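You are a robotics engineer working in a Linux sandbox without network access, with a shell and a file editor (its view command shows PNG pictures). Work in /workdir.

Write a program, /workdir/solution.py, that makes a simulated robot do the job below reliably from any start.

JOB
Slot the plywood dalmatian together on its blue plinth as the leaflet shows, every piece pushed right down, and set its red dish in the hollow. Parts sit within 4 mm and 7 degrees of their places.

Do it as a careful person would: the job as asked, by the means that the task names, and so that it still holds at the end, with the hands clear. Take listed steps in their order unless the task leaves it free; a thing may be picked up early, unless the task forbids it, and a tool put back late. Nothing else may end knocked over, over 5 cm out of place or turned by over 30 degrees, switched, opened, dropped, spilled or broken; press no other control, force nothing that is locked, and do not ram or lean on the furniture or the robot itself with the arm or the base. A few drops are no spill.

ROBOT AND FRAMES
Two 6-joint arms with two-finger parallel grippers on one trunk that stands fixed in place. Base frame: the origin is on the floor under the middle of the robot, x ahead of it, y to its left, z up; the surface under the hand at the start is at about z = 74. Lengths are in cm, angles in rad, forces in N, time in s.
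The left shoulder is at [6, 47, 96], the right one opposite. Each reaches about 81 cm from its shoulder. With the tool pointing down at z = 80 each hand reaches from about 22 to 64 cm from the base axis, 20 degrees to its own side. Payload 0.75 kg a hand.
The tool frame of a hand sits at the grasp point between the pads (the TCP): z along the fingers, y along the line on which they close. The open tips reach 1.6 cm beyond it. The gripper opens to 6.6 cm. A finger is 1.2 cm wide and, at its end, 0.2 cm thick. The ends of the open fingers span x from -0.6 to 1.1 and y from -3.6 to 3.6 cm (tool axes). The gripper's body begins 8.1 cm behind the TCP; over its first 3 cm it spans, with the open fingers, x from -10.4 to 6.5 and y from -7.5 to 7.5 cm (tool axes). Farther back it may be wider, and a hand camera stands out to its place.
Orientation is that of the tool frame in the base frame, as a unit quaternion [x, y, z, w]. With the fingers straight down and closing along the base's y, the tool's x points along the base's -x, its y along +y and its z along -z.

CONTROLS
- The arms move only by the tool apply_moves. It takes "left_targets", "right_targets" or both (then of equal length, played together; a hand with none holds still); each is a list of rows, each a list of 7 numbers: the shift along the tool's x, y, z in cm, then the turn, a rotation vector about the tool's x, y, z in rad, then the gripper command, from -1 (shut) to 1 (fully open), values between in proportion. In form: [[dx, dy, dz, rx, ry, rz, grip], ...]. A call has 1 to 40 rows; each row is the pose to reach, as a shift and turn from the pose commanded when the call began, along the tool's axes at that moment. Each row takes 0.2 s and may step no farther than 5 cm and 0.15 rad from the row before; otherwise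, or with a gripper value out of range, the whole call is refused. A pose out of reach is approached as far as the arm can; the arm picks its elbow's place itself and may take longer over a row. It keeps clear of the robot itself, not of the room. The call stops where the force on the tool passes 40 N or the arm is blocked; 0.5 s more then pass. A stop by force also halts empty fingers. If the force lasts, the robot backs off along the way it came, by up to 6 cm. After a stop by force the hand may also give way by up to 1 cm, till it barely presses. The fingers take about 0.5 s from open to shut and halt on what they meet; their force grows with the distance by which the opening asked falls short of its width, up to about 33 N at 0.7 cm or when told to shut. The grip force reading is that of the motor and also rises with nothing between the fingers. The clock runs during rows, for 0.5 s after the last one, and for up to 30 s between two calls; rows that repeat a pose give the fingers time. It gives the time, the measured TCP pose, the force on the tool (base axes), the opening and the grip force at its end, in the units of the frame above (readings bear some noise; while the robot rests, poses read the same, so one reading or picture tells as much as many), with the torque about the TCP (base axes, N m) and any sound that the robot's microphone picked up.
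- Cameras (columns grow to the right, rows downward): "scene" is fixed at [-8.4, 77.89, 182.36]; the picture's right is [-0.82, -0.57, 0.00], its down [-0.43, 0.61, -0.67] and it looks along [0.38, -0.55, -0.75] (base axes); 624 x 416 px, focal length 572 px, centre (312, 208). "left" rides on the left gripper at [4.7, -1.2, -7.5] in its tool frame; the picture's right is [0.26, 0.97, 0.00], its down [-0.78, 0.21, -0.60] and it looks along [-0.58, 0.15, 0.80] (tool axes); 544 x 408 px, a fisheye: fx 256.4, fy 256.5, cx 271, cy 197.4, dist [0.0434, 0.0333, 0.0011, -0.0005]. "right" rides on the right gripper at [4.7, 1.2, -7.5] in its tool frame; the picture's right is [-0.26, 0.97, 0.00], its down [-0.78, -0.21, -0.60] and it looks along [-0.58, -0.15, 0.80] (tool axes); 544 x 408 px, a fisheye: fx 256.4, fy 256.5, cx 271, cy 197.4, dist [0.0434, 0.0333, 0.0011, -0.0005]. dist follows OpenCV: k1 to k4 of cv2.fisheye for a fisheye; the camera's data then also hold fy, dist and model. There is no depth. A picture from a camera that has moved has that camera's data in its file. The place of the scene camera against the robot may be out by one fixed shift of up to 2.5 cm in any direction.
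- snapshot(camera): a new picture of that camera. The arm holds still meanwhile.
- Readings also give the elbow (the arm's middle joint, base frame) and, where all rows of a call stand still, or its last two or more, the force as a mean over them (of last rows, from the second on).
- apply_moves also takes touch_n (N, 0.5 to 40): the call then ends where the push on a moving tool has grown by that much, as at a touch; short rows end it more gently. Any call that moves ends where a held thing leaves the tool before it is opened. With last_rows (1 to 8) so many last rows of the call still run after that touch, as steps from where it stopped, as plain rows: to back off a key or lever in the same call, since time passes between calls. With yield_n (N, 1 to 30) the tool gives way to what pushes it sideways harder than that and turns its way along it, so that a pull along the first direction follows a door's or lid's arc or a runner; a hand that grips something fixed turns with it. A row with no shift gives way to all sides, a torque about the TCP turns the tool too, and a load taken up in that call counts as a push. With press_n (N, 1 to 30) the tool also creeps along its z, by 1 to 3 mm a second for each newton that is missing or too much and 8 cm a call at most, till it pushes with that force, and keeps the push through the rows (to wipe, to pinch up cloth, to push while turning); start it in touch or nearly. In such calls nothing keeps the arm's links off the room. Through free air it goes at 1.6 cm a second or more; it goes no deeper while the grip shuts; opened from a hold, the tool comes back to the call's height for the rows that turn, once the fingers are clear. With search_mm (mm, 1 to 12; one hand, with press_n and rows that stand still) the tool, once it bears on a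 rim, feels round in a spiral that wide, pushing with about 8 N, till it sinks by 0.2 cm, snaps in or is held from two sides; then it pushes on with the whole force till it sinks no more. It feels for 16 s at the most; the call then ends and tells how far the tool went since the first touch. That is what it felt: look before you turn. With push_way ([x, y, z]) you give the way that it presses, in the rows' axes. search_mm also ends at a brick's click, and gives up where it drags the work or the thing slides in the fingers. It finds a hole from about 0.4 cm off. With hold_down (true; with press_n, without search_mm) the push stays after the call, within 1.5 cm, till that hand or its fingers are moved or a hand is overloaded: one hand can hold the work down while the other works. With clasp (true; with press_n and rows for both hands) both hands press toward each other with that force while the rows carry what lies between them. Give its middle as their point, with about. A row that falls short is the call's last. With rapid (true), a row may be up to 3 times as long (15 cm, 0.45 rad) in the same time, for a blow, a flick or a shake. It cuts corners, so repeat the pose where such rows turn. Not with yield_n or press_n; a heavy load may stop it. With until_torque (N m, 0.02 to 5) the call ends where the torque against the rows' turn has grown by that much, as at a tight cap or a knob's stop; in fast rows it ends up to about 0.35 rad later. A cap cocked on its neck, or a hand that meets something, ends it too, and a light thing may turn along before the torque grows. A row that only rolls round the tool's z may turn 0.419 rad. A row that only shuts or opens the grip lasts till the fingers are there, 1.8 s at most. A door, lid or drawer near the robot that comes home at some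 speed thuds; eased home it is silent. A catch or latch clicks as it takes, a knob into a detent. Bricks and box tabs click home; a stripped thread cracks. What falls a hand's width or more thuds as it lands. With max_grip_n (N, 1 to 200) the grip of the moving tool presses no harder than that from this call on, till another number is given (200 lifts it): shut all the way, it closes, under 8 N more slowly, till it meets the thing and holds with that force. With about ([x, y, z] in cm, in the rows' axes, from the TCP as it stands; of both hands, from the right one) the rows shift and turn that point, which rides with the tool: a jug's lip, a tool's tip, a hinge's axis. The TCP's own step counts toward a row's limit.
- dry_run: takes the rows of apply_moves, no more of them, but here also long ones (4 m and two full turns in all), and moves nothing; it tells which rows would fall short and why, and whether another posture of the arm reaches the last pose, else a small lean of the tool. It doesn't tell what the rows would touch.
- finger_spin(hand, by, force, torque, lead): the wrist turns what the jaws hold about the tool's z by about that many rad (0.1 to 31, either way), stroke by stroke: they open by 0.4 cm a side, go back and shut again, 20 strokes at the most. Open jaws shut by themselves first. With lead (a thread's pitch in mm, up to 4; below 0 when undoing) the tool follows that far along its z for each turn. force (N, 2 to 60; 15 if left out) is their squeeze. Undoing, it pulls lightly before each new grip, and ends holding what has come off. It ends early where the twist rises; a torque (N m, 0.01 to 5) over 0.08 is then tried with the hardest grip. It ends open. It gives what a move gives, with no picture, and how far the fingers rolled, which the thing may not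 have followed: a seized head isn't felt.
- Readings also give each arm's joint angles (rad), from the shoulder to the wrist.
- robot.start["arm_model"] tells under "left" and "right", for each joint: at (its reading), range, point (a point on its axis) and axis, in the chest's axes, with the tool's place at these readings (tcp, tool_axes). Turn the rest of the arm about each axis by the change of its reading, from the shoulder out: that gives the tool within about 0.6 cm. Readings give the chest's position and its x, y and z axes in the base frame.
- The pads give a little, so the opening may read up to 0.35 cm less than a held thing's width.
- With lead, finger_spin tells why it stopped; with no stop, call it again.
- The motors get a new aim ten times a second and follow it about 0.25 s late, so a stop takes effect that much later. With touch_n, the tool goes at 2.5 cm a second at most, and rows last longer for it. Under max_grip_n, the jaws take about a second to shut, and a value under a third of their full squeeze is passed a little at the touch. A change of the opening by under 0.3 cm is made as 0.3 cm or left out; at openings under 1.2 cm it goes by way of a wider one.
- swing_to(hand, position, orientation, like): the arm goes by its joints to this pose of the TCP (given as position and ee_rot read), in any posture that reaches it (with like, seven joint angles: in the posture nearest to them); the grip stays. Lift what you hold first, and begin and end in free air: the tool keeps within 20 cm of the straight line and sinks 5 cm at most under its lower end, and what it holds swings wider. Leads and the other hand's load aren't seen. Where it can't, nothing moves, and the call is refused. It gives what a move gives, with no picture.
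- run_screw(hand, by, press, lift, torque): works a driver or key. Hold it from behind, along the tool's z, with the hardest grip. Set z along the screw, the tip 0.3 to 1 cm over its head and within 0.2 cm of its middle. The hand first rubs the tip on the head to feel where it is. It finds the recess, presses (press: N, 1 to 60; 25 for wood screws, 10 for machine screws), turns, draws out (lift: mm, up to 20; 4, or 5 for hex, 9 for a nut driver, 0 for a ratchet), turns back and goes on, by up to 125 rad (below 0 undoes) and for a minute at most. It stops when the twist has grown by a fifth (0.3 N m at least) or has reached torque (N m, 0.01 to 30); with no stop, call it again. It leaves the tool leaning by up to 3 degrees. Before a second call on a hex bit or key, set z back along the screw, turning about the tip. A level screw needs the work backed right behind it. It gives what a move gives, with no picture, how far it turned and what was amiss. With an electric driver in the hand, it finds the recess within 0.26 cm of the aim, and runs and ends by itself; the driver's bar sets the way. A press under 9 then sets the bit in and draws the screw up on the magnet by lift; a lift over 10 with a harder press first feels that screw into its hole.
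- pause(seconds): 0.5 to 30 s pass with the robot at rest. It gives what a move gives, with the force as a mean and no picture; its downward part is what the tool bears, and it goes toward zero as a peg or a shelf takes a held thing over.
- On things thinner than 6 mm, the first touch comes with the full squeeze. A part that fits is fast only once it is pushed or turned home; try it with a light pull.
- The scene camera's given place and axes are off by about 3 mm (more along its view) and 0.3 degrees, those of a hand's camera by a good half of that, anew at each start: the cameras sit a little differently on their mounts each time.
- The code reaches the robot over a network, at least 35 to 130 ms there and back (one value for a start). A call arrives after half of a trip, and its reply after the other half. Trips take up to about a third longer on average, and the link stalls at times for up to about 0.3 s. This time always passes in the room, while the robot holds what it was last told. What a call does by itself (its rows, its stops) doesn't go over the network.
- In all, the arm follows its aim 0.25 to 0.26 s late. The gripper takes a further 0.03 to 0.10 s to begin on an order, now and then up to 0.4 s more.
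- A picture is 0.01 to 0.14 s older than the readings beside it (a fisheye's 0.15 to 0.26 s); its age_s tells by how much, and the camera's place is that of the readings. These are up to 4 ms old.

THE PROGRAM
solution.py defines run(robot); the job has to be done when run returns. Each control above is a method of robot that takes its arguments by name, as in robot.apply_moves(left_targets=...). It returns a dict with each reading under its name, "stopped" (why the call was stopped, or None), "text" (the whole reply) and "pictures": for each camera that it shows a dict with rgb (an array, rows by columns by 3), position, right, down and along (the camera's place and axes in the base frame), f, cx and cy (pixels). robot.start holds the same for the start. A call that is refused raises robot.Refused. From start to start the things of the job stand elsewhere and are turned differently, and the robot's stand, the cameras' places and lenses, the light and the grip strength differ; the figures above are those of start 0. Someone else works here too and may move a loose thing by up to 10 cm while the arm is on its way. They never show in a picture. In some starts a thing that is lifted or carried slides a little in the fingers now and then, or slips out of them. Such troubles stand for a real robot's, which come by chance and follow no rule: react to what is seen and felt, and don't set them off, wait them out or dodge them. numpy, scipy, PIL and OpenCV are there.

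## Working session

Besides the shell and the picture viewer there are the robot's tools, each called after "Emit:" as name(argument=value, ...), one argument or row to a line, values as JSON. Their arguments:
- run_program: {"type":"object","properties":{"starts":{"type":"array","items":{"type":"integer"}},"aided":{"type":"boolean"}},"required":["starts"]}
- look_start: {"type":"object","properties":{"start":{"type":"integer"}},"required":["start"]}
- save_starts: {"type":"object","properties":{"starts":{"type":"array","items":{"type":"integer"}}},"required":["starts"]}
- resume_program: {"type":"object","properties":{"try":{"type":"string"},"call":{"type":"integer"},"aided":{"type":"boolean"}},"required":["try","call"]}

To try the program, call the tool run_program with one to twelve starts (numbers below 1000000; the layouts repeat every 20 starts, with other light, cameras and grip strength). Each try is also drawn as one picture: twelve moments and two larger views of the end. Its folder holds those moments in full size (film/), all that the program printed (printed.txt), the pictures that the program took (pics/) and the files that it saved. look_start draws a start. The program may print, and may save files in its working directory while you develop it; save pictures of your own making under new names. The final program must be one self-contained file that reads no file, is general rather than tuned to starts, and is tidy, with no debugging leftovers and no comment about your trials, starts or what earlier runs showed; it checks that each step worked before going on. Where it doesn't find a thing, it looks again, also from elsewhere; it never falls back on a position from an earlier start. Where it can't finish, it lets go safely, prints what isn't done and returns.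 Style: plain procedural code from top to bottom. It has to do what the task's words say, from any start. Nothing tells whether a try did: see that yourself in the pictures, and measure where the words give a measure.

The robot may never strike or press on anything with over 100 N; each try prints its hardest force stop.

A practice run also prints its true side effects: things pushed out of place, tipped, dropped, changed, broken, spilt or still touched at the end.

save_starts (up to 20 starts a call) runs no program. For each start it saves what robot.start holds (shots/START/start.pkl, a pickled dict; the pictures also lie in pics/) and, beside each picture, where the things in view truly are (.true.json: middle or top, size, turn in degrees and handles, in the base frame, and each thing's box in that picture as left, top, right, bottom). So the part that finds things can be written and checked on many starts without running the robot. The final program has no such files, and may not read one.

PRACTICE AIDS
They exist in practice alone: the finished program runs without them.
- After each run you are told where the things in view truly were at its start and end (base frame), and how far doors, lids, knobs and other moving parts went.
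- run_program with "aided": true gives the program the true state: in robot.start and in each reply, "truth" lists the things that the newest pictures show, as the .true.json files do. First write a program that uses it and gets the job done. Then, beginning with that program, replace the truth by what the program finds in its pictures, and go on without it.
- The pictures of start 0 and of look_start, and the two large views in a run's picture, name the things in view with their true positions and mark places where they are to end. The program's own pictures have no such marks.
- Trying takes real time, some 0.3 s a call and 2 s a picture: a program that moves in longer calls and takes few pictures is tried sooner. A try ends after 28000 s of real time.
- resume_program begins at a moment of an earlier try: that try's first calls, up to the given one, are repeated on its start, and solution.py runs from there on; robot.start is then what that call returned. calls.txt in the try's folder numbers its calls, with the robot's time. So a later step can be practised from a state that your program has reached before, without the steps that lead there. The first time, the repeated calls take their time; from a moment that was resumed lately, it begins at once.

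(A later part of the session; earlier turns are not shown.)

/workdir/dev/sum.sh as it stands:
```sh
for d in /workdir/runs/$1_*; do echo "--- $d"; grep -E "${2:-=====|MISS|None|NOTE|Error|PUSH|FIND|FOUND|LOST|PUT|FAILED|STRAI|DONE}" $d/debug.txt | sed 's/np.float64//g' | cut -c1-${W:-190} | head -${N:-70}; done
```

```bash
cd /workdir; cat dev/p8_build.py
```

```text
# ---------------------------------------------------------------- looking

SLOT_PLAY = np.r_[0.1, 0.05, 0.05, np.radians([1.0, 0.5, 0.7])]
SEAT_PLAY = np.r_[0.04, 0.04, 0.04, np.radians([0.8, 1.5, 0.6])]
UNSEATED = np.r_[0.12, 0.4, 0.12, np.radians([1.5, 3, 2])]
TILTED = np.r_[0.12, 0.12, 0.2, np.radians([3, 3, 0.2])]

# Places from which the left hand overlooks the table, with its swing and tilt; the right hand mirrors them.
VIEWPOINTS = [((38, 32, 104), 0, -10), ((30, 14, 103), -30, 10), ((36, 4, 100), -50, 15), ((40, 14, 102), 10, -5),
              ((30, 36, 108), 10, 10), ((28, 22, 110), -10, 10), ((44, 30, 108), -30, -5), ((30, 8, 108), -20, 0)]


def other_hand(hand):
    return 'right' if hand == 'left' else 'left'


def park(robot, hand):
    T = leaning((24, -38 * SENSE[hand], 104), 180, 0)
    if np.linalg.norm(gap(T, tool_now(hand))[:3]) > 5:
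        travel(robot, hand, T)


def take_turn(robot, hand):
    """Gives this hand the table to itself."""
    park(robot, other_hand(hand))
    WORLD['hand'] = hand


def look_round(robot, hand, viewpoints):
    """Views from one place after another, with the hand and its load above everything on the table."""
    take_turn(robot, hand)
    side, top = -SENSE[hand], cloud_now()[:, 2].max()
    for (x, y, z), swing, tilt in viewpoints:
        T = leaning((x, side * y, z), 180 + side * swing, tilt)
        load = [cloud_of([(name, T @ PIECES[name]['pose'])])[:-1, 2].min() for name in pieces_on(hand)]
        travel(robot, hand, within_reach(hand, raised(T, max(0, top + 3 - min(load + [z - 2])))))
        yield take_view(robot, hand)


def sight(view, board):
    return bool(board in WORLD['known'] and register(view, board)) or detect(view, board)


def find(robot, hand, board):
    """Searches for a board that isn't where it was expected. Tells whether it was found."""
    DEBUG('FIND', board, WORLD['x'][BLOCK[board]] * (1, 1, 57.3))
    loosen(board, 0.5, 2)
    for looker in (hand, other_hand(hand)) if board == 'plinth' else (hand,):
        for view in look_round(robot, looker, VIEWPOINTS[board == 'plinth':]):
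            if sight(view, board):
                DEBUG('FOUND', view, WORLD['x'][BLOCK[board]] * (1, 1, 57.3))
                return True
    return False


def survey(robot):
    """Finds the plinth, the racks and the table's ends. Tells whether all were found."""
    views = []
    for viewpoints in (VIEWPOINTS[:4], VIEWPOINTS[4:], VIEWPOINTS):
        for hand in HANDS:
            for view in look_round(robot, hand, viewpoints):
                views.append(view)
                for board in (hand + ' rack', 'plinth'):
                    sight(view, board)
        if len(WORLD['known']) == len(BOARDS):
            find_table_ends(views)
            DEBUG('survey', WORLD['x'][24:].reshape(3, 3) * (1, 1, 57.3), WORLD['front'], WORLD['back'])
            return True
    return False


def see_held(view, name):
    """Fits the held piece to the view and keeps its pose in the hand. Tells whether it was found."""
    hand = view['hand']
    names = things(hands=[hand])
    k, tool, best = names.index(name), tool_now(hand), (0.5, None)
    for slip in (1, 3, 8):
        sigma = np.r_[0.1 * slip, 0.1, 0.1 * slip, np.radians([2 if name == 'dish' else 0.5, 1.5 * slip, 0.5])]
        result = fit(view, camera_now(hand), np.zeros(6), bodies_of(names), [k],
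                     [(tool @ pose((0.4, 0, 0.8)), [k], sigma)], search=slip > 1)
        best = max(best, (share_found(result, [k], 12) - 0.01 * slip, result), key=lambda item: item[0])
        if best[0] > 0.72:
            break
    DEBUG('  held', view, best[1] or result, slip, best[0], best[1] and gap(PIECES[name]['pose'], inv(tool) @ best[1]['bodies'][k][1]))
    if best[1] is not None:
        PIECES[name]['pose'] = inv(tool) @ best[1]['bodies'][k][1]
    return best[1] is not None


def off_seat(name, T):
    """Shift and turn of a piece at T from its seat, in its own axes at its joints."""
    joint = pose(joint_points(name).mean(0))
    return gap(PIECES[name]['seat'] @ joint, T @ joint)


def see_board(view, board, watched=(), doubtful=None):
    """Fits a board and the pieces on it, each within its play, and keeps how they stand. Gives the fit or None."""
    slack = {name: SEAT_PLAY for name in pieces_on(board) if board == 'plinth'}
    if doubtful:
        slack[doubtful] = TILTED if doubtful == 'dish' else UNSEATED if board == 'plinth' else SLOT_PLAY
    result = register(view, board, slack, watched)
    for name in slack if result else ():
        if name == doubtful and result['found'][name] > 0.5:
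            PIECES[name]['pose'] = result['poses'][name]
        elif result['found'][name] > 0.6:
            joint = pose(joint_points(name).mean(0))
            off = off_seat(name, result['poses'][name]) * (0.8, 0.5, 0.8, 0.8, 1, 0.6)
            PIECES[name]['pose'] = PIECES[name]['seat'] @ joint @ nudge(off) @ inv(joint)
    return result


def inspect(robot, name):
    """Looks at a piece from above its grip, with the fingers ready for it. Tells whether it is there."""
    hand, board, grip = hand_for(name), PIECES[name]['on'], PIECES[name]['grip']
    for height in (0, 4, 8):
        take_turn(robot, hand)
        ARMS[hand]['grip'] = FULL_OPENING if name == 'dish' else 2.4
        T = within_reach(hand, raised(pose_of(name) @ grip, lift_clear(name, grip) + height))
        if np.linalg.norm(gap(T, tool_now(hand))[:3]) > 2:
            travel(robot, hand, T)
        view = take_view(robot, hand)
        result = see_board(view, board, [name], name)
        DEBUG('placed' if board == 'plinth' else 'rack', view, result, result and result['found'][name], result and board == 'plinth' and off_seat(name, result['poses'][name]))
        if result and result['found'][name] > 0.5:
            return True
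        if result is None:
            find(robot, hand, board)
    return False


# ---------------------------------------------------------------- pushing the plinth

def plinth_place():
    return WORLD['x'][BLOCK['plinth']].copy()


def push(robot, hand, stroke, stance):
    """Makes one push with the shut fingertips and sees where the plinth went. Tells whether it was seen."""
    take_turn(robot, hand)
    planned, ARMS[hand]['grip'] = plinth_place(), 0
    travel(robot, hand, stroke_path(planned, stroke, stance)[0])
    if not see_board(take_view(robot, hand), 'plinth'):
        if not find(robot, hand, 'plinth'):
            return False
        if np.abs((plinth_place() - planned) * (1, 1, 15)).max() > 1.5:
            return True
        take_turn(robot, hand)
        travel(robot, hand, stroke_path(plinth_place(), stroke, stance)[0])
    before = plinth_place()
    above, start, *along, back, clear = stroke_path(before, stroke, stance)
    if go(robot, hand, start, 1.0):
        settle(robot, hand, start, [FINGERTIP], 0.3, 3)
    if np.linalg.norm(apply(start, FINGERTIP) - apply(tool_now(hand), FINGERTIP)) < 0.9:
        shove(robot, hand, [joints_to(hand, T) for T in along])
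        done = np.argmin([np.linalg.norm(gap(T, tool_now(hand))[:3]) for T in along]) / (len(along) - 1) * stroke[2]
        loosen('plinth', 0.2 + 0.06 * done, 1 + 0.6 * done, shifted(before, slide_of(*stroke[:2], done)))
    off = pose(back[:3, 3] - along[-1][:3, 3]) @ tool_now(hand)
    follow(robot, hand, [joints_to(hand, T) for T in (tool_now(hand), off, raised(off, 3))], free=False)
    travel(robot, hand, within_reach(hand, raised(off, 12)))
    seen = sight(take_view(robot, hand), 'plinth') or find(robot, hand, 'plinth')
    moved = np.linalg.norm((plinth_place() - before)[:2]) > 0.3 * stroke[2]
    PLAN['barred'] = [] if moved else PLAN['barred'] + [(hand, stroke[0])]
    DEBUG('PUSH', len(LOG) - 1, hand, stroke, [k for k, s in enumerate(STANCES) if s is stance], before * (1, 1, 57.3), slide_of(*stroke) * (1, 1, 57.3), np.r_[turn('z', -57.3 * before[2])[:2, :2] @ (plinth_place() - before)[:2], 57.3 * (plinth_place() - before)[2]], leeway(plinth_place()[None]))
    return seen


def arrange(robot, name):
    """Pushes the plinth to where this piece and the later ones can be set. Gives the way to set it, or None."""
    names, fresh = list(STEPS)[list(STEPS).index(name):], False
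    for _ in range(25):
        if name not in PLAN.get('before', ()) or np.abs(PLAN['racks'] - WORLD['x'][RACK_BLOCKS]).max() > 1.5:
            plan_pushes(names)
            fresh = True
        chosen = next_push(name, WORLD['hand'])
        if not fresh and (chosen or best_way(name) is None):
            PLAN.clear()
        elif chosen is None:
            break
        elif not push(robot, *chosen):
            return None
    return best_way(name)


# ---------------------------------------------------------------- taking and setting a piece

AIMS = np.array([(0, 0), (0, 0), (0, 0), (1, 1), (-1, -1), (1, -1), (-1, 1), (0, 0), (2, 0), (-2, 0), (0, 2), (0, -2)]) * 0.11


def holding(name):
    arm = ARMS[hand_for(name)]
    return arm['grip'] == 0 and arm['opening'] > (3 if name == 'dish' else 0.15)


def clearing(name):
    """An opening that lets go of the piece without touching its neighbours."""
    return 5.8 if name == 'dish' else 1.4 if 'rib' in name else 2.0


def grasp(robot, name, at):
    """Comes down on the piece, which stands at this pose, and shuts the fingers. Tells whether they hold it."""
    hand, piece = hand_for(name), PIECES[name]
    T = at @ piece['grip'] @ pose((0, -ARMS[hand]['midplane'], 0))
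    above = within_reach(hand, raised(T, lift_clear(name, piece['grip'])))
    if np.linalg.norm(gap(above, tool_now(hand))[:3]) > 2.5:
        travel(robot, hand, above)
    settle(robot, hand, above, [FINGERTIP], 0.45, 2)
    if go(robot, hand, T, 1.0):
        settle(robot, hand, T, [FINGERTIP], 0.15)
    DEBUG('at grip', gap(T, tool_now(hand)))
    if np.abs(apply(inv(T) @ tool_now(hand), FINGERTIP) - FINGERTIP).max() < 0.6:
        set_grip(robot, hand, 0, max_grip_n=15 if name == 'dish' else 200)
        loosen(piece['on'], 0.2, 0.6)
        if holding(name):
            held = inv(tool_now(hand)) @ at
            if name != 'dish':
                held[1, 3] -= apply(held, apply(piece['grip'], FINGERTIP))[1] - ARMS[hand]['midplane']
            piece.update(on=hand, pose=held)
            return True
    DEBUG('NO GRASP', ARMS[hand]['opening'])
    set_grip(robot, hand, clearing(name))
    go(robot, hand, above, 1.0, free=False)
    return False


def pick(robot, name):
    """Lifts the piece out of its slot and sees how it sits in the fingers."""
    hand = hand_for(name)
    if grasp(robot, name, pose_of(name)):
        go(robot, hand, raised(tool_now(hand), 2.5), 0.6, free=False)
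        DEBUG('opening', ARMS[hand]['opening'])
        if holding(name) and see_held(take_view(robot, hand), name) and name != 'dish':
            ARMS[hand]['midplane'] = apply(PIECES[name]['pose'], apply(PIECES[name]['grip'], FINGERTIP))[1]


def tool_for(name, board, goal, height=0.0):
    """The tool's pose that has the held piece this high above the goal, a pose on the board."""
    return raised(board_pose(board) @ goal @ inv(PIECES[name]['pose']), height)


def off_goal(name, board, goal):
    """How far each of the piece's joints is from the goal, in the board's axes."""
    return apply(inv(board_pose(board)) @ pose_of(name), joint_points(name)) - apply(goal, joint_points(name))


def held_points(name):
    return apply(PIECES[name]['pose'], joint_points(name))


def aim(robot, name, board, seat):
    """Looks at the held piece and at what it slots into. Gives its seat as that now stands, or None."""
    hand, receivers = hand_for(name), STEPS[name][2] if board == 'plinth' else ()
    if not holding(name):
        return None
    view = take_view(robot, hand)
    see_held(view, name)
    result = see_board(view, board, receivers)
    if result is None:
        DEBUG('  dog None', view)
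        return None
    shifts = [apply(result['poses'][other] @ inv(PIECES[other]['seat']), point) - point
              for other, point in zip(receivers, apply(seat, joint_points(name)))]
    DEBUG('  dog', view, result, np.array(shifts).ravel()[:, None].T, off_goal(name, board, seat).ravel()[:, None].T, [round(float(result['found'][o]),2) for o in receivers])
    return pose(np.mean(shifts, 0) * (1, 1, 0)) @ seat if shifts else seat


def lower(robot, name, board, goal, top, bottom):
    """Lowers the held piece step by step. Gives the height at which it caught on something, or None."""
    hand, reached = hand_for(name), top
    for height in np.linspace(top, bottom, int(np.ceil((top - bottom) / 0.85)) + 1)[1:]:
        for attempt in range(3):
            before = reached
            target = min(height, reached - 0.9) if attempt else height
            glide(robot, hand, tool_for(name, board, goal, target), held_points(name), free=False)
            if name in ('backbone', 'dish'):
                see_held(take_view(robot, hand), name)
            reached = off_goal(name, board, goal)[:, 2].max()
            DEBUG('down', target, off_goal(name, board, goal).ravel()[:, None].T, FORCE(hand))
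            if reached < height + 0.25 or (attempt and reached > before - 0.2):
                break
        if reached > height + 0.25 or not holding(name):
            return reached
    return None


def feed(robot, name, board, seat):
    """Feeds the held piece into its slot, past one rim after the other. Tells whether it went in."""
    hand, rims = hand_for(name), JOINTS[kind_of(name)][1] if board == 'plinth' else [0.3 if name == 'dish' else 1.2]
    travel(robot, hand, tool_for(name, board, seat, rims[0] + 1.2))
    goal = aim(robot, name, board, seat)
    height, misses = rims[0] + 0.35, 0
    if goal is None or np.abs(off_goal(name, board, goal)[:, :2]).max() > 2.5:
        return False
    glide(robot, hand, tool_for(name, board, goal, height), held_points(name))
    while height > 0:
        goal = aim(robot, name, board, seat)
        if goal is None or misses == len(AIMS):
            return False
        goal = pose(np.r_[AIMS[misses], 0]) @ goal
        settle(robot, hand, tool_for(name, board, goal, height), held_points(name), 0.09, 5, hop=0.7)
        DEBUG('settled', height, off_goal(name, board, goal).ravel()[:, None].T, len(LOG))
        below = max([rim + 0.3 for rim in rims if rim + 0.7 < height] + [0])
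        caught = lower(robot, name, board, goal, height, below)
        if caught is None or caught < max(rims[-1] - 0.65, 0.3):
            height = below if caught is None else 0
        else:
            DEBUG('MISS', caught)
            misses, height = misses + 1, caught + 0.35
            glide(robot, hand, tool_for(name, board, goal, height), held_points(name), hop=0.7, free=False)
    return True


def press_home(robot, name, board, seat):
    """Pushes the held piece right down, eases off and lets go of it."""
    hand, points, grip = hand_for(name), held_points(name), inv(PIECES[name]['pose'])
    glide(robot, hand, tool_for(name, board, seat, -0.6), points, free=False)
    DEBUG('press', off_goal(name, board, seat).ravel()[:, None].T, FORCE(hand))
    eased = tool_for(name, board, seat, off_goal(name, board, seat)[:, 2].max() + 0.12)
    glide(robot, hand, eased, points, free=False)
    settle(robot, hand, eased, points, 0.1, 4, free=False)
    DEBUG('relaxed', off_goal(name, board, seat).ravel()[:, None].T, FORCE(hand))
    set_grip(robot, hand, clearing(name))
    PIECES[name].update(on=board, pose=seat)
    go(robot, hand, raised(tool_now(hand), lift_clear(name, grip) + 1), 0.7, free=False)


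def within_arm(name):
    """Whether the hand, holding the piece as it does, reaches its seat."""
    heights = (0, JOINTS[kind_of(name)][1][0] + 1.2)
    return min(spare_reach(hand_for(name), tool_for(name, 'plinth', PIECES[name]['seat'], h)) for h in heights) > 0


def put_back(robot, name):
    """Returns the held piece to its rack."""
    hand = hand_for(name)
    rack = hand + ' rack'
    DEBUG('PUT BACK', name)
    take_turn(robot, hand)
    for _ in range(2):
        if feed(robot, name, rack, racked(rack, name)):
            press_home(robot, name, rack, racked(rack, name))
            return
        if not (holding(name) and find(robot, hand, rack)):
            return


def set_piece(robot, name):
    """Slots the held piece in, or else puts it back."""
    hand, seat = hand_for(name), PIECES[name]['seat']
    for _ in range(3):
        if not (holding(name) and within_arm(name)):
            break
        take_turn(robot, hand)
        if feed(robot, name, 'plinth', seat):
            press_home(robot, name, 'plinth', seat)
            return
        if not (holding(name) and find(robot, hand, 'plinth')):
            break
    if holding(name):
        put_back(robot, name)
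    if PIECES[name]['on'] == hand and not holding(name):
        DEBUG('LOST', name, len(LOG), tool_now(hand)[:3, 3])
        PIECES[name]['on'] = None


def misfit(name):
    """How far a piece stands above or beside its seat, as a share of what is allowed."""
    off = off_goal(name, 'plinth', PIECES[name]['seat'])
    off[:, 2] = np.maximum(off[:, 2], 0)
    turned = off_seat(name, PIECES[name]['pose'])[3:5 if name == 'dish' else 6]
    return max(np.linalg.norm(off, axis=1).max() / 0.4, np.linalg.norm(turned) / np.radians(7))


def straighten(robot, name):
    """Takes hold of a piece on the plinth again and pushes it squarely down, or lifts it if it stands on a rim."""
    seat = PIECES[name]['seat']
    off = off_goal(name, 'plinth', seat)
    DEBUG('STRAIGHTEN', name, off)
    set_grip(robot, hand_for(name), clearing(name))
    if off[:, 2].max() > (0.2 if name == 'dish' else 0.5):
        pick(robot, name)
    elif grasp(robot, name, board_pose('plinth') @ pose(off.mean(0)) @ seat):
        press_home(robot, name, 'plinth', seat)


def recover(robot, name):
    """Looks for a lost piece in its seat and in its rack. Tells whether it was found."""
    piece, rack = PIECES[name], hand_for(name) + ' rack'
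    for board, place in (('plinth', piece['seat']), (rack, racked(rack, name))):
        piece.update(on=board, pose=place)
        if inspect(robot, name):
            return True
    piece['on'] = None
    return False


def build(robot, name):
    """Does one step of the leaflet. Tells whether the piece stands in its seat."""
    piece, touches = PIECES[name], 0
    for _ in range(16):
        if piece['on'] in RACKS:
            way = arrange(robot, name)
            DEBUG('=====', name, way and (way['tilt'], round(float(way['reach']), 1), way['grip'][:3, 3]), LAST['clock'], len(LOG))
            if way is None:
                return False
            piece.update(grip=way['grip'], seat=way['seat'])
            if not inspect(robot, name):
                piece['on'] = None
            elif spare_reach(hand_for(name), pose_of(name) @ way['grip']) > -0.5:
                pick(robot, name)
        elif piece['on'] in HANDS:
            set_piece(robot, name)
        elif piece['on'] is None:
            if not recover(robot, name):
                return False
        elif not inspect(robot, name):
            piece['on'] = None
        elif misfit(name) < 0.6 + 0.1 * touches:
            return True
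        else:
            straighten(robot, name)
            touches += 1
    return False
```

```bash
cd /workdir; ls runs/020_start4 | head -30; cat dev/rows.py dev/show.py dev/off.py; sed -n '/##### head/,$p' runs/020_start4/debug.txt | sed 's/np.float64//g' | cut -c1-200 | head -120
```

```text
calls.txt
debug.txt
film
film.png
fits.pkl
log.pkl
pics
printed.txt
solution.py
state_18.pkl
state_269.pkl
state_295.pkl
state_317.pkl
state_351.pkl
state_386.pkl
state_420.pkl
state_449.pkl
state_477.pkl
state_507.pkl
state_536.pkl
state_565.pkl
state_589.pkl
state_613.pkl
exec(open('/workdir/dev/off.py').read())
run=sys.argv[1]
L=pickle.load(open(f'/workdir/runs/{run}/log.pkl','rb'))
for i in range(int(sys.argv[2]),int(sys.argv[3])):
    t,r,c=L[i]
    if t=='apply_moves':
        h=sys.argv[4]
        T=pose(r[h+'_position'],Rot.from_quat(r[h+'_ee_rot']).as_matrix())
        C=chain(h,c[h])[0] if h in c else T
        print(i,r['clock'],h,T[:3,3],'cmd-before',C[:3,3],np.array(r[h+'_joint angles']),'F',r[h+'_force'],[l[:150] for l in r['text'].split('\n') if 'reach' in l or 'stopped' in l or 'posture' in l])
# usage: show.py RUN ZOOM idx...
import sys,os
if os.path.exists('/tmp/x.png'): os.remove('/tmp/x.png')
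exec(open('/workdir/dev/off.py').read())
run=sys.argv[1]; L=pickle.load(open(f'/workdir/runs/{run}/log.pkl','rb')); F=pickle.load(open(f'/workdir/runs/{run}/fits.pkl','rb'))
ims=[]; z=float(sys.argv[2])
for a in sys.argv[3:]:
    i=int(a); g={}
    for f in F:
        if f['i']==i and f['pixel'] is not None:
            g[tuple(f['wanted'])]=f; print(i,f['search'],' '.join(f"{f['bodies'][k][0][:7]} {int(f['hits'][k])}/{int(f['count'][k])}" for k in f['wanted']))
    res={k:np.concatenate([f[k] for f in g.values()]) for k in ('pixel','hit')} if g else {}
    im=overlay({'picture':list(L[i][1]['pictures'].values())[0]},res,z,rot=False,crop=(0,0,544,int(os.environ.get('H',300)))); cv2.putText(im,a,(5,20),0,.7,(255,255,0),2); ims.append(im)
montage(ims,min(len(ims),2 if len(ims)<=4 else 3))
import pickle,time,json,glob,sys
from PIL import Image
for f in ('p0_head','p1_vision','p2_arm','p3_parts','p4_motion','p5_world','p6_plan','p7_push'):
    try: exec(open(f'/workdir/dev/{f}.py').read())
    except FileNotFoundError: pass
_s=open('/workdir/dev/lib.py').read(); exec(_s[_s.index('np.set_print'):_s.index("exec(open('/workdir/dev/p2")])
class Replay:
    def __init__(s,run):
        s.L=pickle.load(open(f'/workdir/runs/{run}/log.pkl','rb')); s.start=s.L[0][1]; s.i=0
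    def next(s):
        while s.i+1<len(s.L):
            s.i+=1; t,r,c=s.L[s.i]
            if 'left_position' in r: note_readings(r)
            if t.startswith('snap'): return take_view(s,list(r['pictures'])[0])
    def snapshot(s,camera): return s.L[s.i][1]
##### head 589
===== head (15, 5.5, array([0.31, 5.71, 0.  ])) 1093.10 590
rack #591 [301/347 s2 d[0.05 0.04 0.03 0.33 0.22 0.58]] 0.93 False
at grip [ 0.03 -0.09  0.24 -0.45  0.15 -0.37]
opening 0.33
  held #596 [76/91 s0 d[0.03 0.02 0.09 0.29 1.13 0.32]] 1 0.83 [ 0.01  0.06  0.    0.3   0.1  -0.39]
  held #599 [83/93 s0 d[0.03 0.02 0.09 0.25 1.11 0.3 ]] 1 0.88 [-0.01  0.04 -0.01  0.04  0.15 -0.25]
  dog #599 [531/585 s2 d[0.03 0.03 0.04 0.75 1.29 0.6 ]] [[ 0.03  0.02 -0.01]] [[ 0.1  -0.34  3.92]] [0.88]
  held #601 [84/91 s0 d[0.03 0.02 0.09 0.22 1.08 0.3 ]] 1 0.91 [-0.01  0.02 -0.01 -0.    0.08 -0.06]
  dog #601 [490/526 s1 d[0.03 0.03 0.04 0.74 1.28 0.6 ]] [[ 0.03  0.02 -0.01]] [[ 0.   -0.04  2.94]] [0.93]
settled 2.95 [[-0.03 -0.07  2.94]] 602
down 2.33 [[-0.06 -0.1   2.2 ]] [0.3, 1.0, 3.0]
down 1.70 [[-0.07 -0.02  1.7 ]] [0.5, 0.8, 2.3]
  held #604 [85/93 s0 d[0.02 0.02 0.08 0.21 1.04 0.29]] 1 0.90 [ 0.01  0.    0.   -0.06  0.05  0.11]
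  dog #604 [443/474 s1 d[0.03 0.03 0.04 0.74 1.27 0.6 ]] [[ 0.02  0.03 -0.01]] [[-0.02  0.02  1.71]] [0.94]
settled 1.70 [[-0.04 -0.02  1.71]] 605
down 0.85 [[-0.16 -0.02  0.76]] [0.2, -0.2, 1.7]
down 0.00 [[-0.12  0.06  0.01]] [0.6, 1.6, 2.3]
press [[ 0.12  0.25 -0.05]] [0.4, 1.8, 10.1]
relaxed [[-0.06 -0.06  0.02]] [-2.7, -6.4, 1.0]
placed #613 [736/834 s2 d[0.03 0.03 0.04 0.76 1.34 0.6 ]] 0.85 [ 0.04 -0.03 -0.01  0.21 -0.12 -0.16]
##### bone 613
===== bone (25, 18.9, array([2.29, 3.29, 0.  ])) 1136.40 614
rack #615 [114/125 s1 d[0.09 0.05 0.04 0.83 0.32 0.67]] 0.82 False
at grip [-0.05  0.12  0.09 -0.39 -0.35 -0.7 ]
opening 0.31
  held #620 [15/32 s0 d[0.19 0.06 0.43 0.46 7.72 0.49]] 8 0.50 None
  held #622 [12/16 s0 d[0.08 0.03 0.1  0.48 1.47 0.49]] 1 0.73 [ 0.01 -0.01  0.03 -0.04  0.02  0.06]
  dog #622 [1424/1582 s2 d[0.03 0.04 0.04 0.79 1.44 0.6 ]] [[0.04 0.08 0.01]] [[ 0.28 -0.46  2.36]] [0.79]
  held #624 [11/15 s0 d[0.08 0.03 0.1  0.48 1.47 0.49]] 1 0.77 [ 0.02 -0.01  0.   -0.03  0.03  0.07]
  dog #624 [1412/1563 s3 d[0.03 0.04 0.04 0.79 1.44 0.6 ]] [[0.03 0.09 0.02]] [[ 0.07 -0.04  1.48]] [0.81]
settled 1.50 [[-0.    0.04  1.43]] 626
down 0.95 [[-0.03  0.12  0.97]] [-0.6, 1.0, 2.3]
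  held #627 [12/14 s0 d[0.08 0.02 0.1  0.48 1.46 0.49]] 1 0.81 [ 0.01 -0.    0.01 -0.03  0.03  0.04]
  dog #627 [1390/1549 s3 d[0.03 0.04 0.04 0.79 1.44 0.6 ]] [[0.02 0.09 0.03]] [[0.01 0.18 0.95]] [0.74]
settled 0.95 [[-0.02  0.09  0.95]] 628
down 0.47 [[-0.04  0.21  0.56]] [0.0, 1.3, 4.2]
down 0.00 [[-0.07  0.3   0.38]] [-0.1, -0.2, 5.1]
down -0.52 [[-0.26  0.38  0.02]] [-3.0, 0.2, 7.9]
press [[-0.44  0.53 -0.23]] [-2.8, -0.7, 6.4]
relaxed [[-0.16 -0.08 -0.27]] [-1.3, -3.7, -1.1]
placed #638 [1315/1648 s2 d[0.03 0.03 0.04 0.79 1.44 0.6 ]] 0.18 [-0.01  0.08  0.15  0.79 -6.45  0.12]
placed #640 [1191/1577 s2 d[0.04 0.04 0.04 0.8  1.49 0.6 ]] 0.26 [-0.04  0.03  0.28 -0.34 -1.71 -0.04]
placed #642 [1101/1433 s2 d[0.04 0.04 0.04 0.8  1.49 0.6 ]] 0.20 [-0.03 -0.02  0.26  1.49 -1.91  0.07]
placed #644 [1309/1654 s3 d[0.03 0.04 0.04 0.79 1.46 0.6 ]] 0.07 [-0.01 -0.12  0.02  0.05 -0.2  -0.06]
placed #646 [1180/1589 s3 d[0.04 0.04 0.04 0.8  1.49 0.6 ]] 0.06 [-0.02 -0.04  0.1   0.09 -2.89  0.04]
placed #648 [1098/1408 s3 d[0.04 0.04 0.04 0.8  1.49 0.6 ]] 0.28 [ 0.01 -0.09  0.36  1.36 -4.16 -0.05]
rack #650 [107/168 s1 d[0.2  0.14 0.09 2.32 0.64 2.  ]] 0.40 False
rack #652 [143/208 s1 d[0.28 0.15 0.05 2.36 0.7  2.07]] 0.39 False
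rack #654 [202/237 s3 d[0.09 0.05 0.03 0.94 0.42 0.69]] 0.64 False
===== bone (25, 19.1, array([2.29, 3.29, 0.  ])) 1210.10 655
rack #656 [74/123 s4 d[0.09 0.05 0.04 0.96 0.45 0.69]] 0.11 False
rack #658 [154/209 s1 d[0.28 0.15 0.05 2.2  0.63 2.08]] 0.45 False
rack #660 [196/232 s2 d[0.1  0.05 0.03 0.94 0.43 0.7 ]] 0.60 False
at grip [-0.06  0.03  0.06  0.08 -0.38 -0.3 ]
NO GRASP 0.00
===== bone (25, 19.2, array([2.29, 3.29, 0.  ])) 1227.70 667
rack #667 [68/122 s3 d[0.1  0.05 0.04 0.97 0.47 0.7 ]] 0.07 False
rack #669 [131/194 s3 d[0.09 0.05 0.03 0.96 0.44 0.69]] 0.30 False
rack #671 [199/234 s3 d[0.08 0.05 0.03 0.94 0.42 0.69]] 0.63 False
at grip [-0.14  0.05  0.03 -0.14 -0.3   0.04]
NO GRASP 0.00
===== bone (25, 19.2, array([2.29, 3.29, 0.  ])) 1241.20 677
rack #677 [73/122 s2 d[0.09 0.05 0.04 0.96 0.45 0.69]] 0.16 False
rack #679 [153/211 s1 d[0.27 0.15 0.05 2.28 0.68 2.07]] 0.42 False
rack #681 [201/240 s2 d[0.1  0.05 0.03 0.93 0.41 0.69]] 0.58 False
at grip [ 0.01 -0.1  -0.01 -0.02 -0.03  0.04]
NO GRASP 0.00
===== bone (25, 19.3, array([2.29, 3.29, 0.  ])) 1254.40 687
rack #687 [73/124 s1 d[0.09 0.05 0.04 0.98 0.47 0.69]] 0.11 False
rack #689 [154/214 s1 d[0.26 0.15 0.05 2.23 0.68 2.06]] 0.42 False
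rack #691 [192/232 s1 d[0.1  0.05 0.03 0.94 0.41 0.7 ]] 0.56 False
at grip [-0.01  0.08  0.05 -0.25 -0.14  0.15]
NO GRASP 0.00
===== bone (25, 19.3, array([2.29, 3.29, 0.  ])) 1269.00 698
rack #698 [70/123 s1 d[0.1  0.05 0.04 0.98 0.45 0.69]] 0.10 False
rack #700 [158/210 s1 d[0.27 0.15 0.04 1.93 0.64 2.07]] 0.46 False
rack #702 [175/231 s1 d[0.09 0.05 0.03 0.96 0.43 0.69]] 0.40 False
placed #704 [1299/1625 s3 d[0.03 0.04 0.04 0.79 1.45 0.6 ]] 0.05 [-0.02 -0.02 -0.    0.05  0.23  0.05]
placed #706 [1147/1558 s2 d[0.04 0.04 0.04 0.8  1.49 0.6 ]] 0.03 [-0.    0.01 -0.04 -0.03  0.36  0.05]
placed #708 [1068/1417 s2 d[0.04 0.04 0.04 0.8  1.49 0.6 ]] 0.05 [-0.01  0.05 -0.1  -0.34  0.22 -0.01]
rack #710 [75/125 s1 d[0.09 0.05 0.04 0.99 0.43 0.69]] 0.15 False
rack #712 [147/213 s1 d[0.25 0.15 0.05 2.29 0.65 2.05]] 0.41 False
rack #714 [208/236 s2 d[0.09 0.05 0.03 0.93 0.43 0.69]] 0.70 False
===== bone (25, 19.1, array([2.29, 3.29, 0.  ])) 1298.80 715
rack #716 [75/124 s1 d[0.09 0.05 0.04 0.98 0.46 0.69]] 0.11 False
rack #718 [148/208 s0 d[0.28 0.15 0.05 2.43 0.72 2.07]] 0.39 False
rack #720 [197/229 s2 d[0.09 0.05 0.03 0.94 0.43 0.69]] 0.66 False
at grip [-0.11 -0.02  0.01  0.03 -0.08  0.13]
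NO GRASP 0.00
===== bone (25, 19.2, array([2.29, 3.29, 0.  ])) 1315.40 727
rack #727 [69/121 s2 d[0.1  0.05 0.04 0.97 0.46 0.69]] 0.11 False
rack #729 [135/196 s2 d[0.09 0.05 0.03 0.96 0.43 0.69]] 0.32 False
rack #731 [188/232 s2 d[0.1  0.05 0.03 0.94 0.41 0.69]] 0.52 False
at grip [-0.1  -0.07 -0.05  0.15 -0.01 -0.11]
NO GRASP 0.00
===== bone (25, 19.2, array([2.29, 3.29, 0.  ])) 1328.60 737
rack #737 [72/120 s2 d[0.09 0.05 0.04 0.95 0.46 0.69]] 0.16 False
rack #739 [139/199 s2 d[0.09 0.05 0.03 0.96 0.44 0.69]] 0.30 False
rack #741 [182/228 s2 d[0.09 0.05 0.03 0.94 0.43 0.69]] 0.47 False
placed #743 [1344/1681 s2 d[0.03 0.04 0.04 0.79 1.46 0.6 ]] 0.37 [ 0.01  0.06  0.26 -0.14 -6.72 -0.25]
placed #745 [1183/1565 s2 d[0.04 0.04 0.04 0.8  1.49 0.6 ]] 0.25 [-0.09  0.28  0.32 -1.97 -1.07 -0.  ]
placed #747 [1102/1414 s2 d[0.04 0.04 0.04 0.8  1.49 0.6 ]] 0.33 [-0.02 -0.03  0.35  2.26  0.15  0.11]
rack #749 [106/172 s1 d[0.19 0.14 0.08 2.14 0.64 1.98]] 0.37 False
rack #751 [144/210 s1 d[0.25 0.15 0.05 2.41 0.74 2.05]] 0.35 False
rack #753 [202/238 s3 d[0.09 0.05 0.03 0.93 0.42 0.69]] 0.63 False
===== bone (25, 19.1, array([2.29, 3.29, 0.  ])) 1358.00 754
rack #755 [77/126 s2 d[0.09 0.05 0.04 0.97 0.46 0.69]] 0.15 False
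rack #757 [152/211 s1 d[0.28 0.15 0.05 2.34 0.69 2.07]] 0.40 False
rack #759 [200/233 s2 d[0.1  0.05 0.03 0.95 0.42 0.7 ]] 0.63 False
at grip [-0.03 -0.15  0.09  0.51  0.04 -0.4 ]
NO GRASP 0.00
===== bone (25, 19.2, array([2.29, 3.29, 0.  ])) 1376.50 767
rack #767 [73/125 s1 d[0.1  0.05 0.04 0.96 0.45 0.69]] 0.12 False
rack #769 [151/214 s0 d[0.28 0.15 0.05 2.36 0.7  2.07]] 0.42 False
rack #771 [192/231 s1 d[0.1  0.05 0.03 0.94 0.42 0.69]] 0.55 False
at grip [-0.04 -0.14 -0.04  0.18 -0.07  0.07]
NO GRASP 0.00
FAILED bone right rack
```

View /workdir/runs/020_start4/film.png

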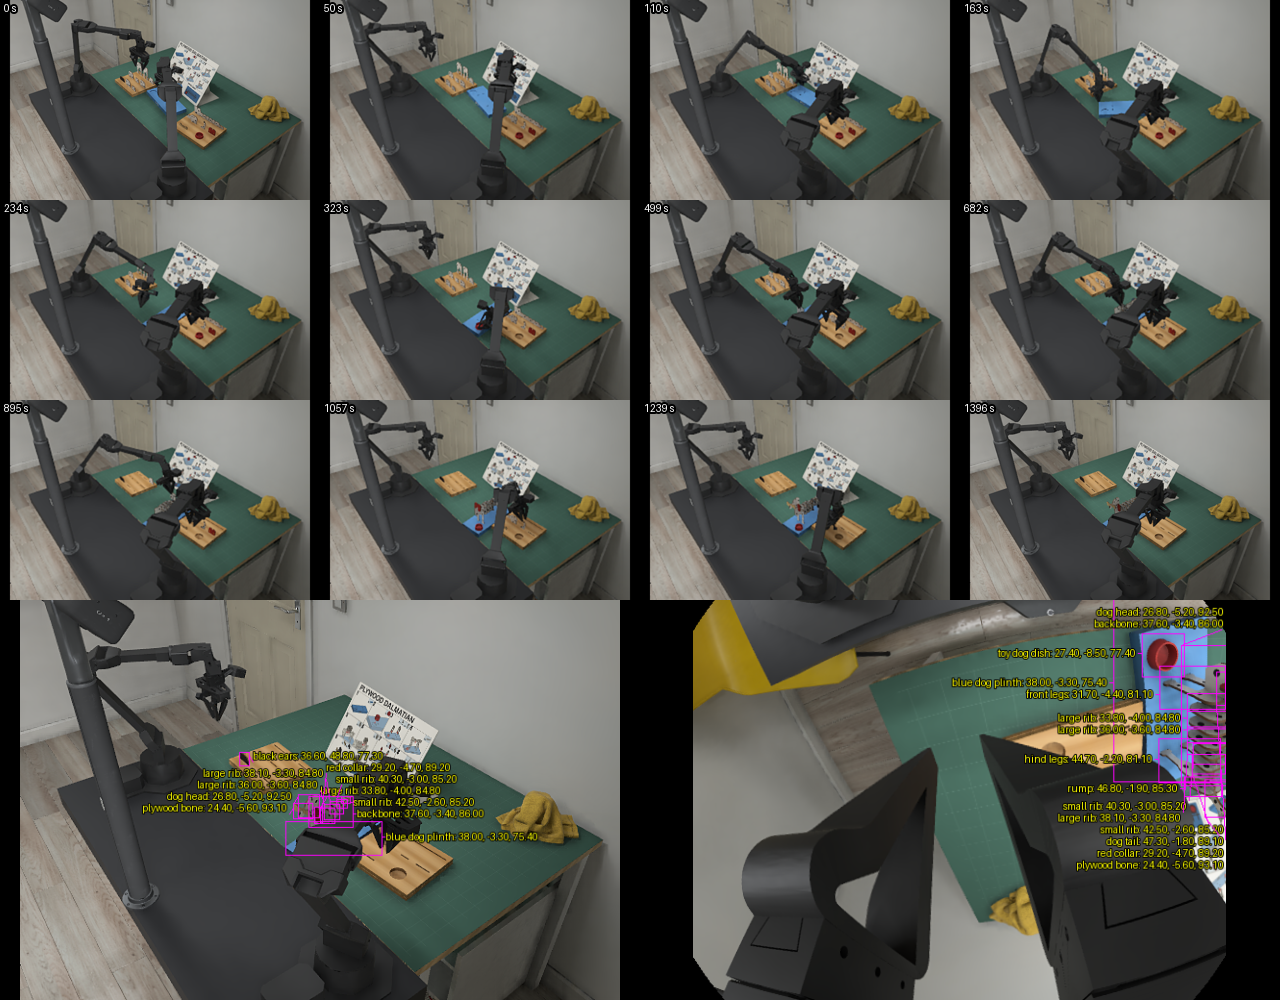

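View /workdir/runs/020_start1/film.png

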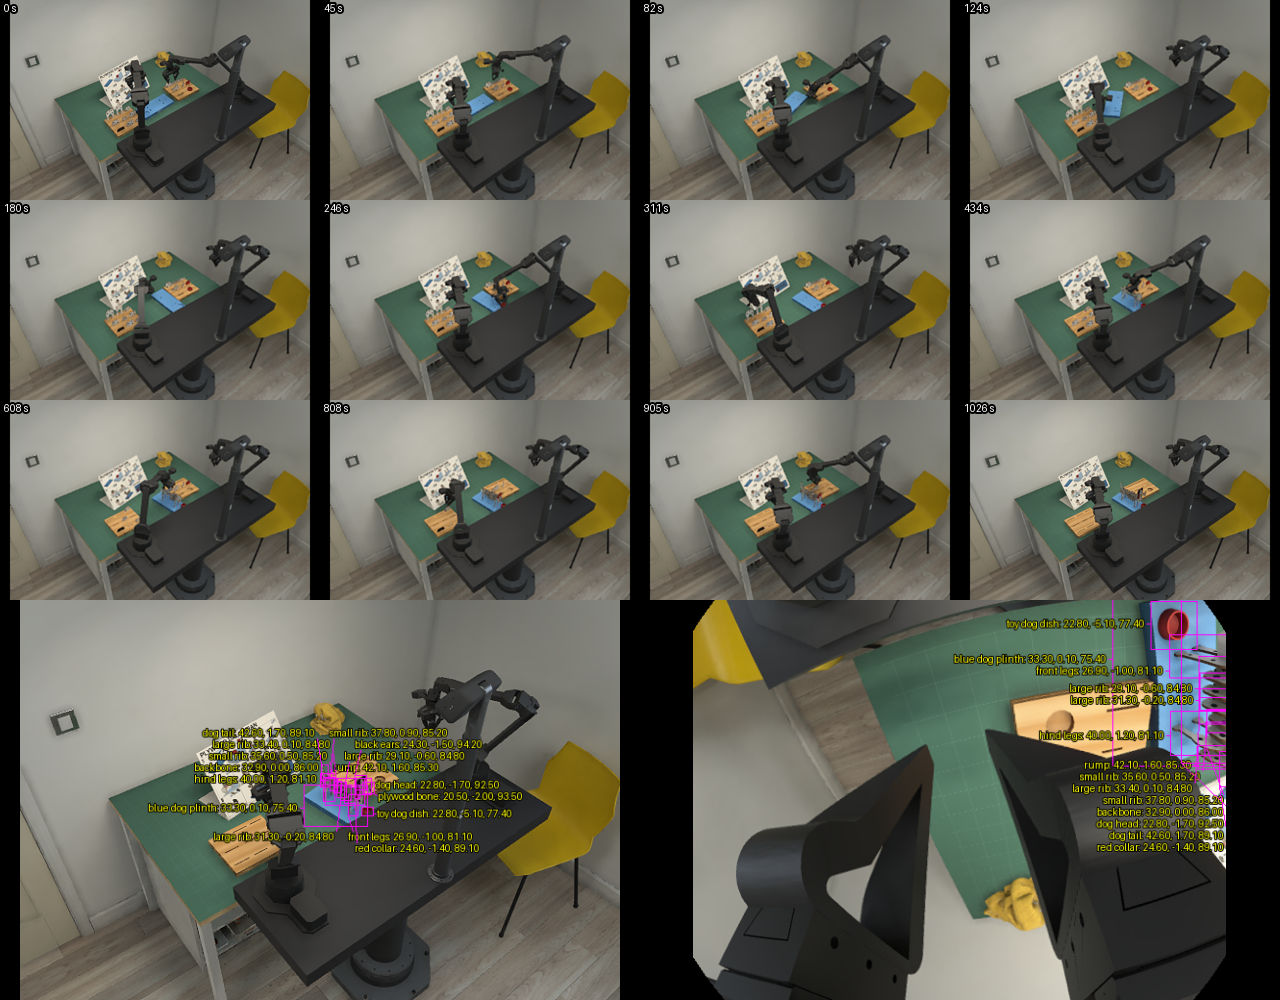

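```bash
cd /workdir; grep -l "left the tool" runs/*/debug.txt runs/*/calls.txt 2>/dev/null; ls runs; cat dev/t5.py dev/t7.py; sed -n '1,200p' runs/020_start0/debug.txt | grep -v shove | sed 's/np.float64//g' | cut -c1-220 | head -90
```

```text
runs/020_start0/debug.txt
002_start1
003_start0
004_start3
005_start3
006_start23
006_start3
006_start43
006_start63
007_start3
008_start3
009_start11
009_start12
009_start22
009_start7
010_start3
011_start3
012_start3
013_start3
014_start25
014_start3
015_start23
015_start25
016_start11
016_start15
016_start5
017_start5
018_start11
018_start15
018_start5
019_start11
019_start15
019_start5
020_start0
020_start1
020_start12
020_start17
020_start19
020_start2
020_start3
020_start4
020_start6

def Q(h): return np.array(LAST[h+'_joint angles'])[[0,1,3,4,5,6]]
def main(robot):
    start_arms(robot.start); start_world(); WORLD['back']=90
    rng=np.random.default_rng(0); R={}
    for h in HANDS: follow(robot,h,[joints_for(h,leaning((24,-38*SENSE[h],104),180,0))])
    h='right'; q0=joints_for(h,leaning((38.7,0,90),180,25)); ARMS[h]['grip']=0
    follow(robot,h,[q0])
    def rec(k): R.setdefault(k,[]).append((ARMS[h]['command'].copy(),Q(h),ARMS[h]['read'][:3,3].copy()))
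    L=np.array([5,12,9,5,4,6])*1e-3
    # staircases, one joint at a time
    for j in range(6):
        c=q0.copy()
        for s in [1]*12+[-1]*14+[1]*10:
            c=c.copy(); c[j]+=s*L[j]*0.4; send(robot,h,[c]); rec(('stair',j))
    # decaying dither
    for amp,n,hold in ((2.0,12,1),(2.0,10,2),(1.5,16,2)):
        for t in range(14):
            c=q0+rng.normal(size=6)*0.004
            rows=[]
            for k in range(n): rows+=[c+L*amp*(1-k/n)*(-1)**k]*hold
            send(robot,h,rows+[c]); rec(('dither',amp,n,hold))
    # back off and approach slowly
    for back,n in ((0.02,2),(0.02,8),(0.01,8)):
        for t in range(14):
            c=q0+rng.normal(size=6)*0.004
            b=c-2*L-back
            send(robot,h,[b,b,b]+list(np.linspace(b,c,n+1)[1:])+[c]); rec(('approach',back,n))
    pickle.dump(R,open('R.pkl','wb'))

def main(robot):
    start_arms(robot.start); start_world()
    for h in HANDS: park(robot,h)
    rng=np.random.default_rng(1); out=[]
    for n in range(700):
        h=HANDS[n%2]; side=-SENSE[h]
        y=side*rng.uniform(-15,48); z=rng.choice([76,76,78,82,88,95,102])
        R=leaning((0,0,0),rng.uniform(0,360),rng.uniform(0,45))
        if n%3==0: R=R@pose(rotation=turn('z',rng.uniform(-180,180)))
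        xs=np.arange(36,8,-0.8)
        Ts=[pose((x,y,z))@R for x in xs]
        q=joints_for(h,np.array(Ts))
        ok=((q>JOINT_RANGE[:,0])&(q<JOINT_RANGE[:,1])).all(-1)&(spare_stretch(h,np.array(Ts))>1)
        if not ok[:10].all(): continue
        base=chain(h,ARMS[h]['command'])[0]
        mid=[chain(h,qq)[0] for qq in np.linspace(ARMS[h]['command'],q[0],6)[1:-1]]
        rows=[gap(base,T).tolist()+[-1 if n%4<2 else 1] for T in mid+Ts]
        try: r=robot.r.dry_run(**{h+'_targets':rows})
        except robot.Refused as e: DEBUG('refused',e); continue
        out.append((h,Ts,ok,n%4<2,r['text']))
        if n<12: DEBUG(r['text'][:900])
    pickle.dump(out,open('dry.pkl','wb'))
survey [[ 44.43   3.27 219.34]
 [ 44.19  35.97 269.41]
 [ 44.5  -26.61 266.96]] 24.00 63.50
##### dish 18
PUSH 33 right ((-4.5, 6.5, 90), 0, (6.0)) [8] [ 44.46   3.27 219.42] [ 0.49 -5.97  9.44] [ 0.2  -5.42  9.65] [1.03]
PUSH 62 right ((13.3, -6.5, -90), 0, (12.0)) [19] [ 40.86   7.34 229.23] [-5.4  10.19 55.82] [-5.33 11.73 52.63] [0.84]
FIND plinth [ 47.35   3.17 312.73]
FOUND #87 [ 47.5    1.54 309.47]
PUSH 87 left ((-13.3, 6.5, 90), -20, (6.0)) [25] [ 53.23   3.92 281.84] [-0.47 -5.91 30.89] [ 1.15 -6.1  27.63] [0.78]
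PUSH 113 left ((-13.3, 6.5, 90), -20, (9.0)) [3] [ 47.52   1.36 309.4 ] [ 0.48 -8.74 46.34] [ 2.35 -8.77 39.83] [0.04]
PUSH 136 right ((-9, -6.5, -90), 20, (9.0)) [0] [ 42.22  -6.1  349.24] [ -0.49   8.86 -33.62] [  2.41   7.83 -31.26] [1.38]
PUSH 149 right ((-9, -6.5, -90), 20, (3.0)) [0] [ 46.04   1.17 317.88] [ -0.74   2.9  -11.21] [  0.31   3.06 -11.1 ] [0.99]
FIND plinth [ 40.81  -5.31 368.41]
FOUND #187 [ 43.77  -3.32 342.97]
PUSH 187 left ((-13.3, 6.5, 90), -20, (12.0)) [18] [ 48.53   3.12 306.63] [  2.16 -11.22  61.78] [ 2.32 -7.66 36.34] [1.51]
PUSH 206 right ((0, -6.5, -90), 20, (9.0)) [3] [ 43.84  -3.3  342.99] [-2.55  8.62 -7.  ] [-0.58  8.45 -7.52] [1.41]
PUSH 229 left ((-9, 6.5, 90), -20, (9.0)) [3] [ 45.67   4.95 335.47] [-0.49 -8.86 33.62] [ 1.4  -8.43 32.47] [3.07]
PUSH 242 right ((0, -6.5, -90), 0, (4.5)) [3] [ 43.43  -3.33 367.93] [-0.   4.5 -0. ] [0.03 4.64 0.17] [4.91]
PUSH 259 left ((15, 4.8, 0), -20, (4.5)) [23] [ 42.92   1.23 368.09] [-4.38  0.96 15.17] [-4.05  0.88 10.91] [1.99]
===== dish (20, 24.7, array([-0.02, -0.14,  2.05])) 535.00 260
rack #262 [488/603 s32 d[0.03 0.05 0.05 0.58 0.57 0.2 ]] 0.87 False
at grip [ 0.12  0.14 -0.01 -0.12  0.58 -0.37]
opening 4.22
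  held #267 [90/109 s0 d[0.05 0.02 0.11 0.64 1.   0.49]] 3 0.80 [ 0.1  -0.04  0.1   2.77 -0.13  0.09]
NOTE 268 stopped in row 4 (right hand): the held thing left the tool; the commanded pose is now the measured one ['stopped in row 4 (right hand): the held thing left the tool; the commanded pose is now the measured one']
LOST dish 269 [ 37.7  -32.26  84.59]
placed #270 [263/428 s5 d[0.09 0.21 0.21 3.56 2.66 0.6 ]] 0.13 [-0.07 -0.28 -0.84 -6.18  1.69  0.  ]
placed #272 [289/454 s3 d[0.11 0.19 0.28 2.94 3.4  0.6 ]] 0.17 [-0.01 -0.37 -0.56 -0.86  1.79  0.  ]
placed #274 [330/483 s4 d[0.11 0.17 0.32 3.97 5.99 0.6 ]] 0.20 [-0.22 -0.28 -0.28  2.39 -2.58  0.  ]
rack #276 [472/587 s18 d[0.03 0.05 0.05 0.62 0.65 0.2 ]] 0.84 False
===== dish (20, 24.8, array([-0.02, -0.14,  2.05])) 576.60 277
rack #277 [476/591 s15 d[0.02 0.05 0.05 0.61 0.61 0.2 ]] 0.85 False
at grip [ 0.12 -0.1   0.03  0.6   0.26  0.26]
opening 4.16
  held #281 [78/104 s0 d[0.04 0.02 0.07 0.76 0.69 0.49]] 1 0.74 [ 0.09  0.01  0.06  1.37 -0.01  0.08]
NOTE 282 stopped in row 15 (right hand): the held thing left the tool; the commanded pose is now the measured one ['stopped in row 15 (right hand): the held thing left the tool; the commanded pose is now the measured one
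LOST dish 283 [ 35.71 -18.42  84.51]
placed #284 [270/426 s1 d[0.12 0.17 0.22 2.36 2.59 0.6 ]] 0.16 [ 0.   -0.42 -0.8  -0.52  4.11  0.  ]
placed #286 [280/456 s1 d[0.11 0.19 0.27 3.97 3.47 0.6 ]] 0.14 [-0.01 -0.26 -0.65 -3.1   2.83 -0.  ]
placed #288 [320/478 s2 d[0.1  0.2  0.32 3.88 5.08 0.6 ]] 0.19 [-0.16 -0.23 -0.43 -1.42 -1.71 -0.  ]
rack #290 [365/591 s11 d[0.07 0.12 0.14 1.91 2.6  0.6 ]] 0.25 False
rack #292 [532/719 s4 d[0.07 0.1  0.18 3.04 4.09 0.6 ]] 0.52 False
===== dish (20, 20.6, array([0.02, 0.14, 2.05])) 608.10 293
rack #295 [203/375 s15 d[0.07 0.09 0.17 2.77 2.55 0.2 ]] 0.03 False
rack #297 [263/466 s7 d[0.12 0.21 0.22 6.23 5.54 0.6 ]] 0.08 False
rack #299 [267/458 s3 d[0.1  0.21 0.32 5.29 5.35 0.6 ]] 0.20 False
placed #301 [282/439 s1 d[0.11 0.12 0.18 1.85 2.67 0.6 ]] 0.20 [-0.07  0.52 -0.72 -1.48 -8.73  0.  ]
placed #303 [297/458 s1 d[0.12 0.16 0.28 3.25 3.58 0.6 ]] 0.18 [ 0.    0.42 -0.53 -2.06 -2.93  0.  ]
```

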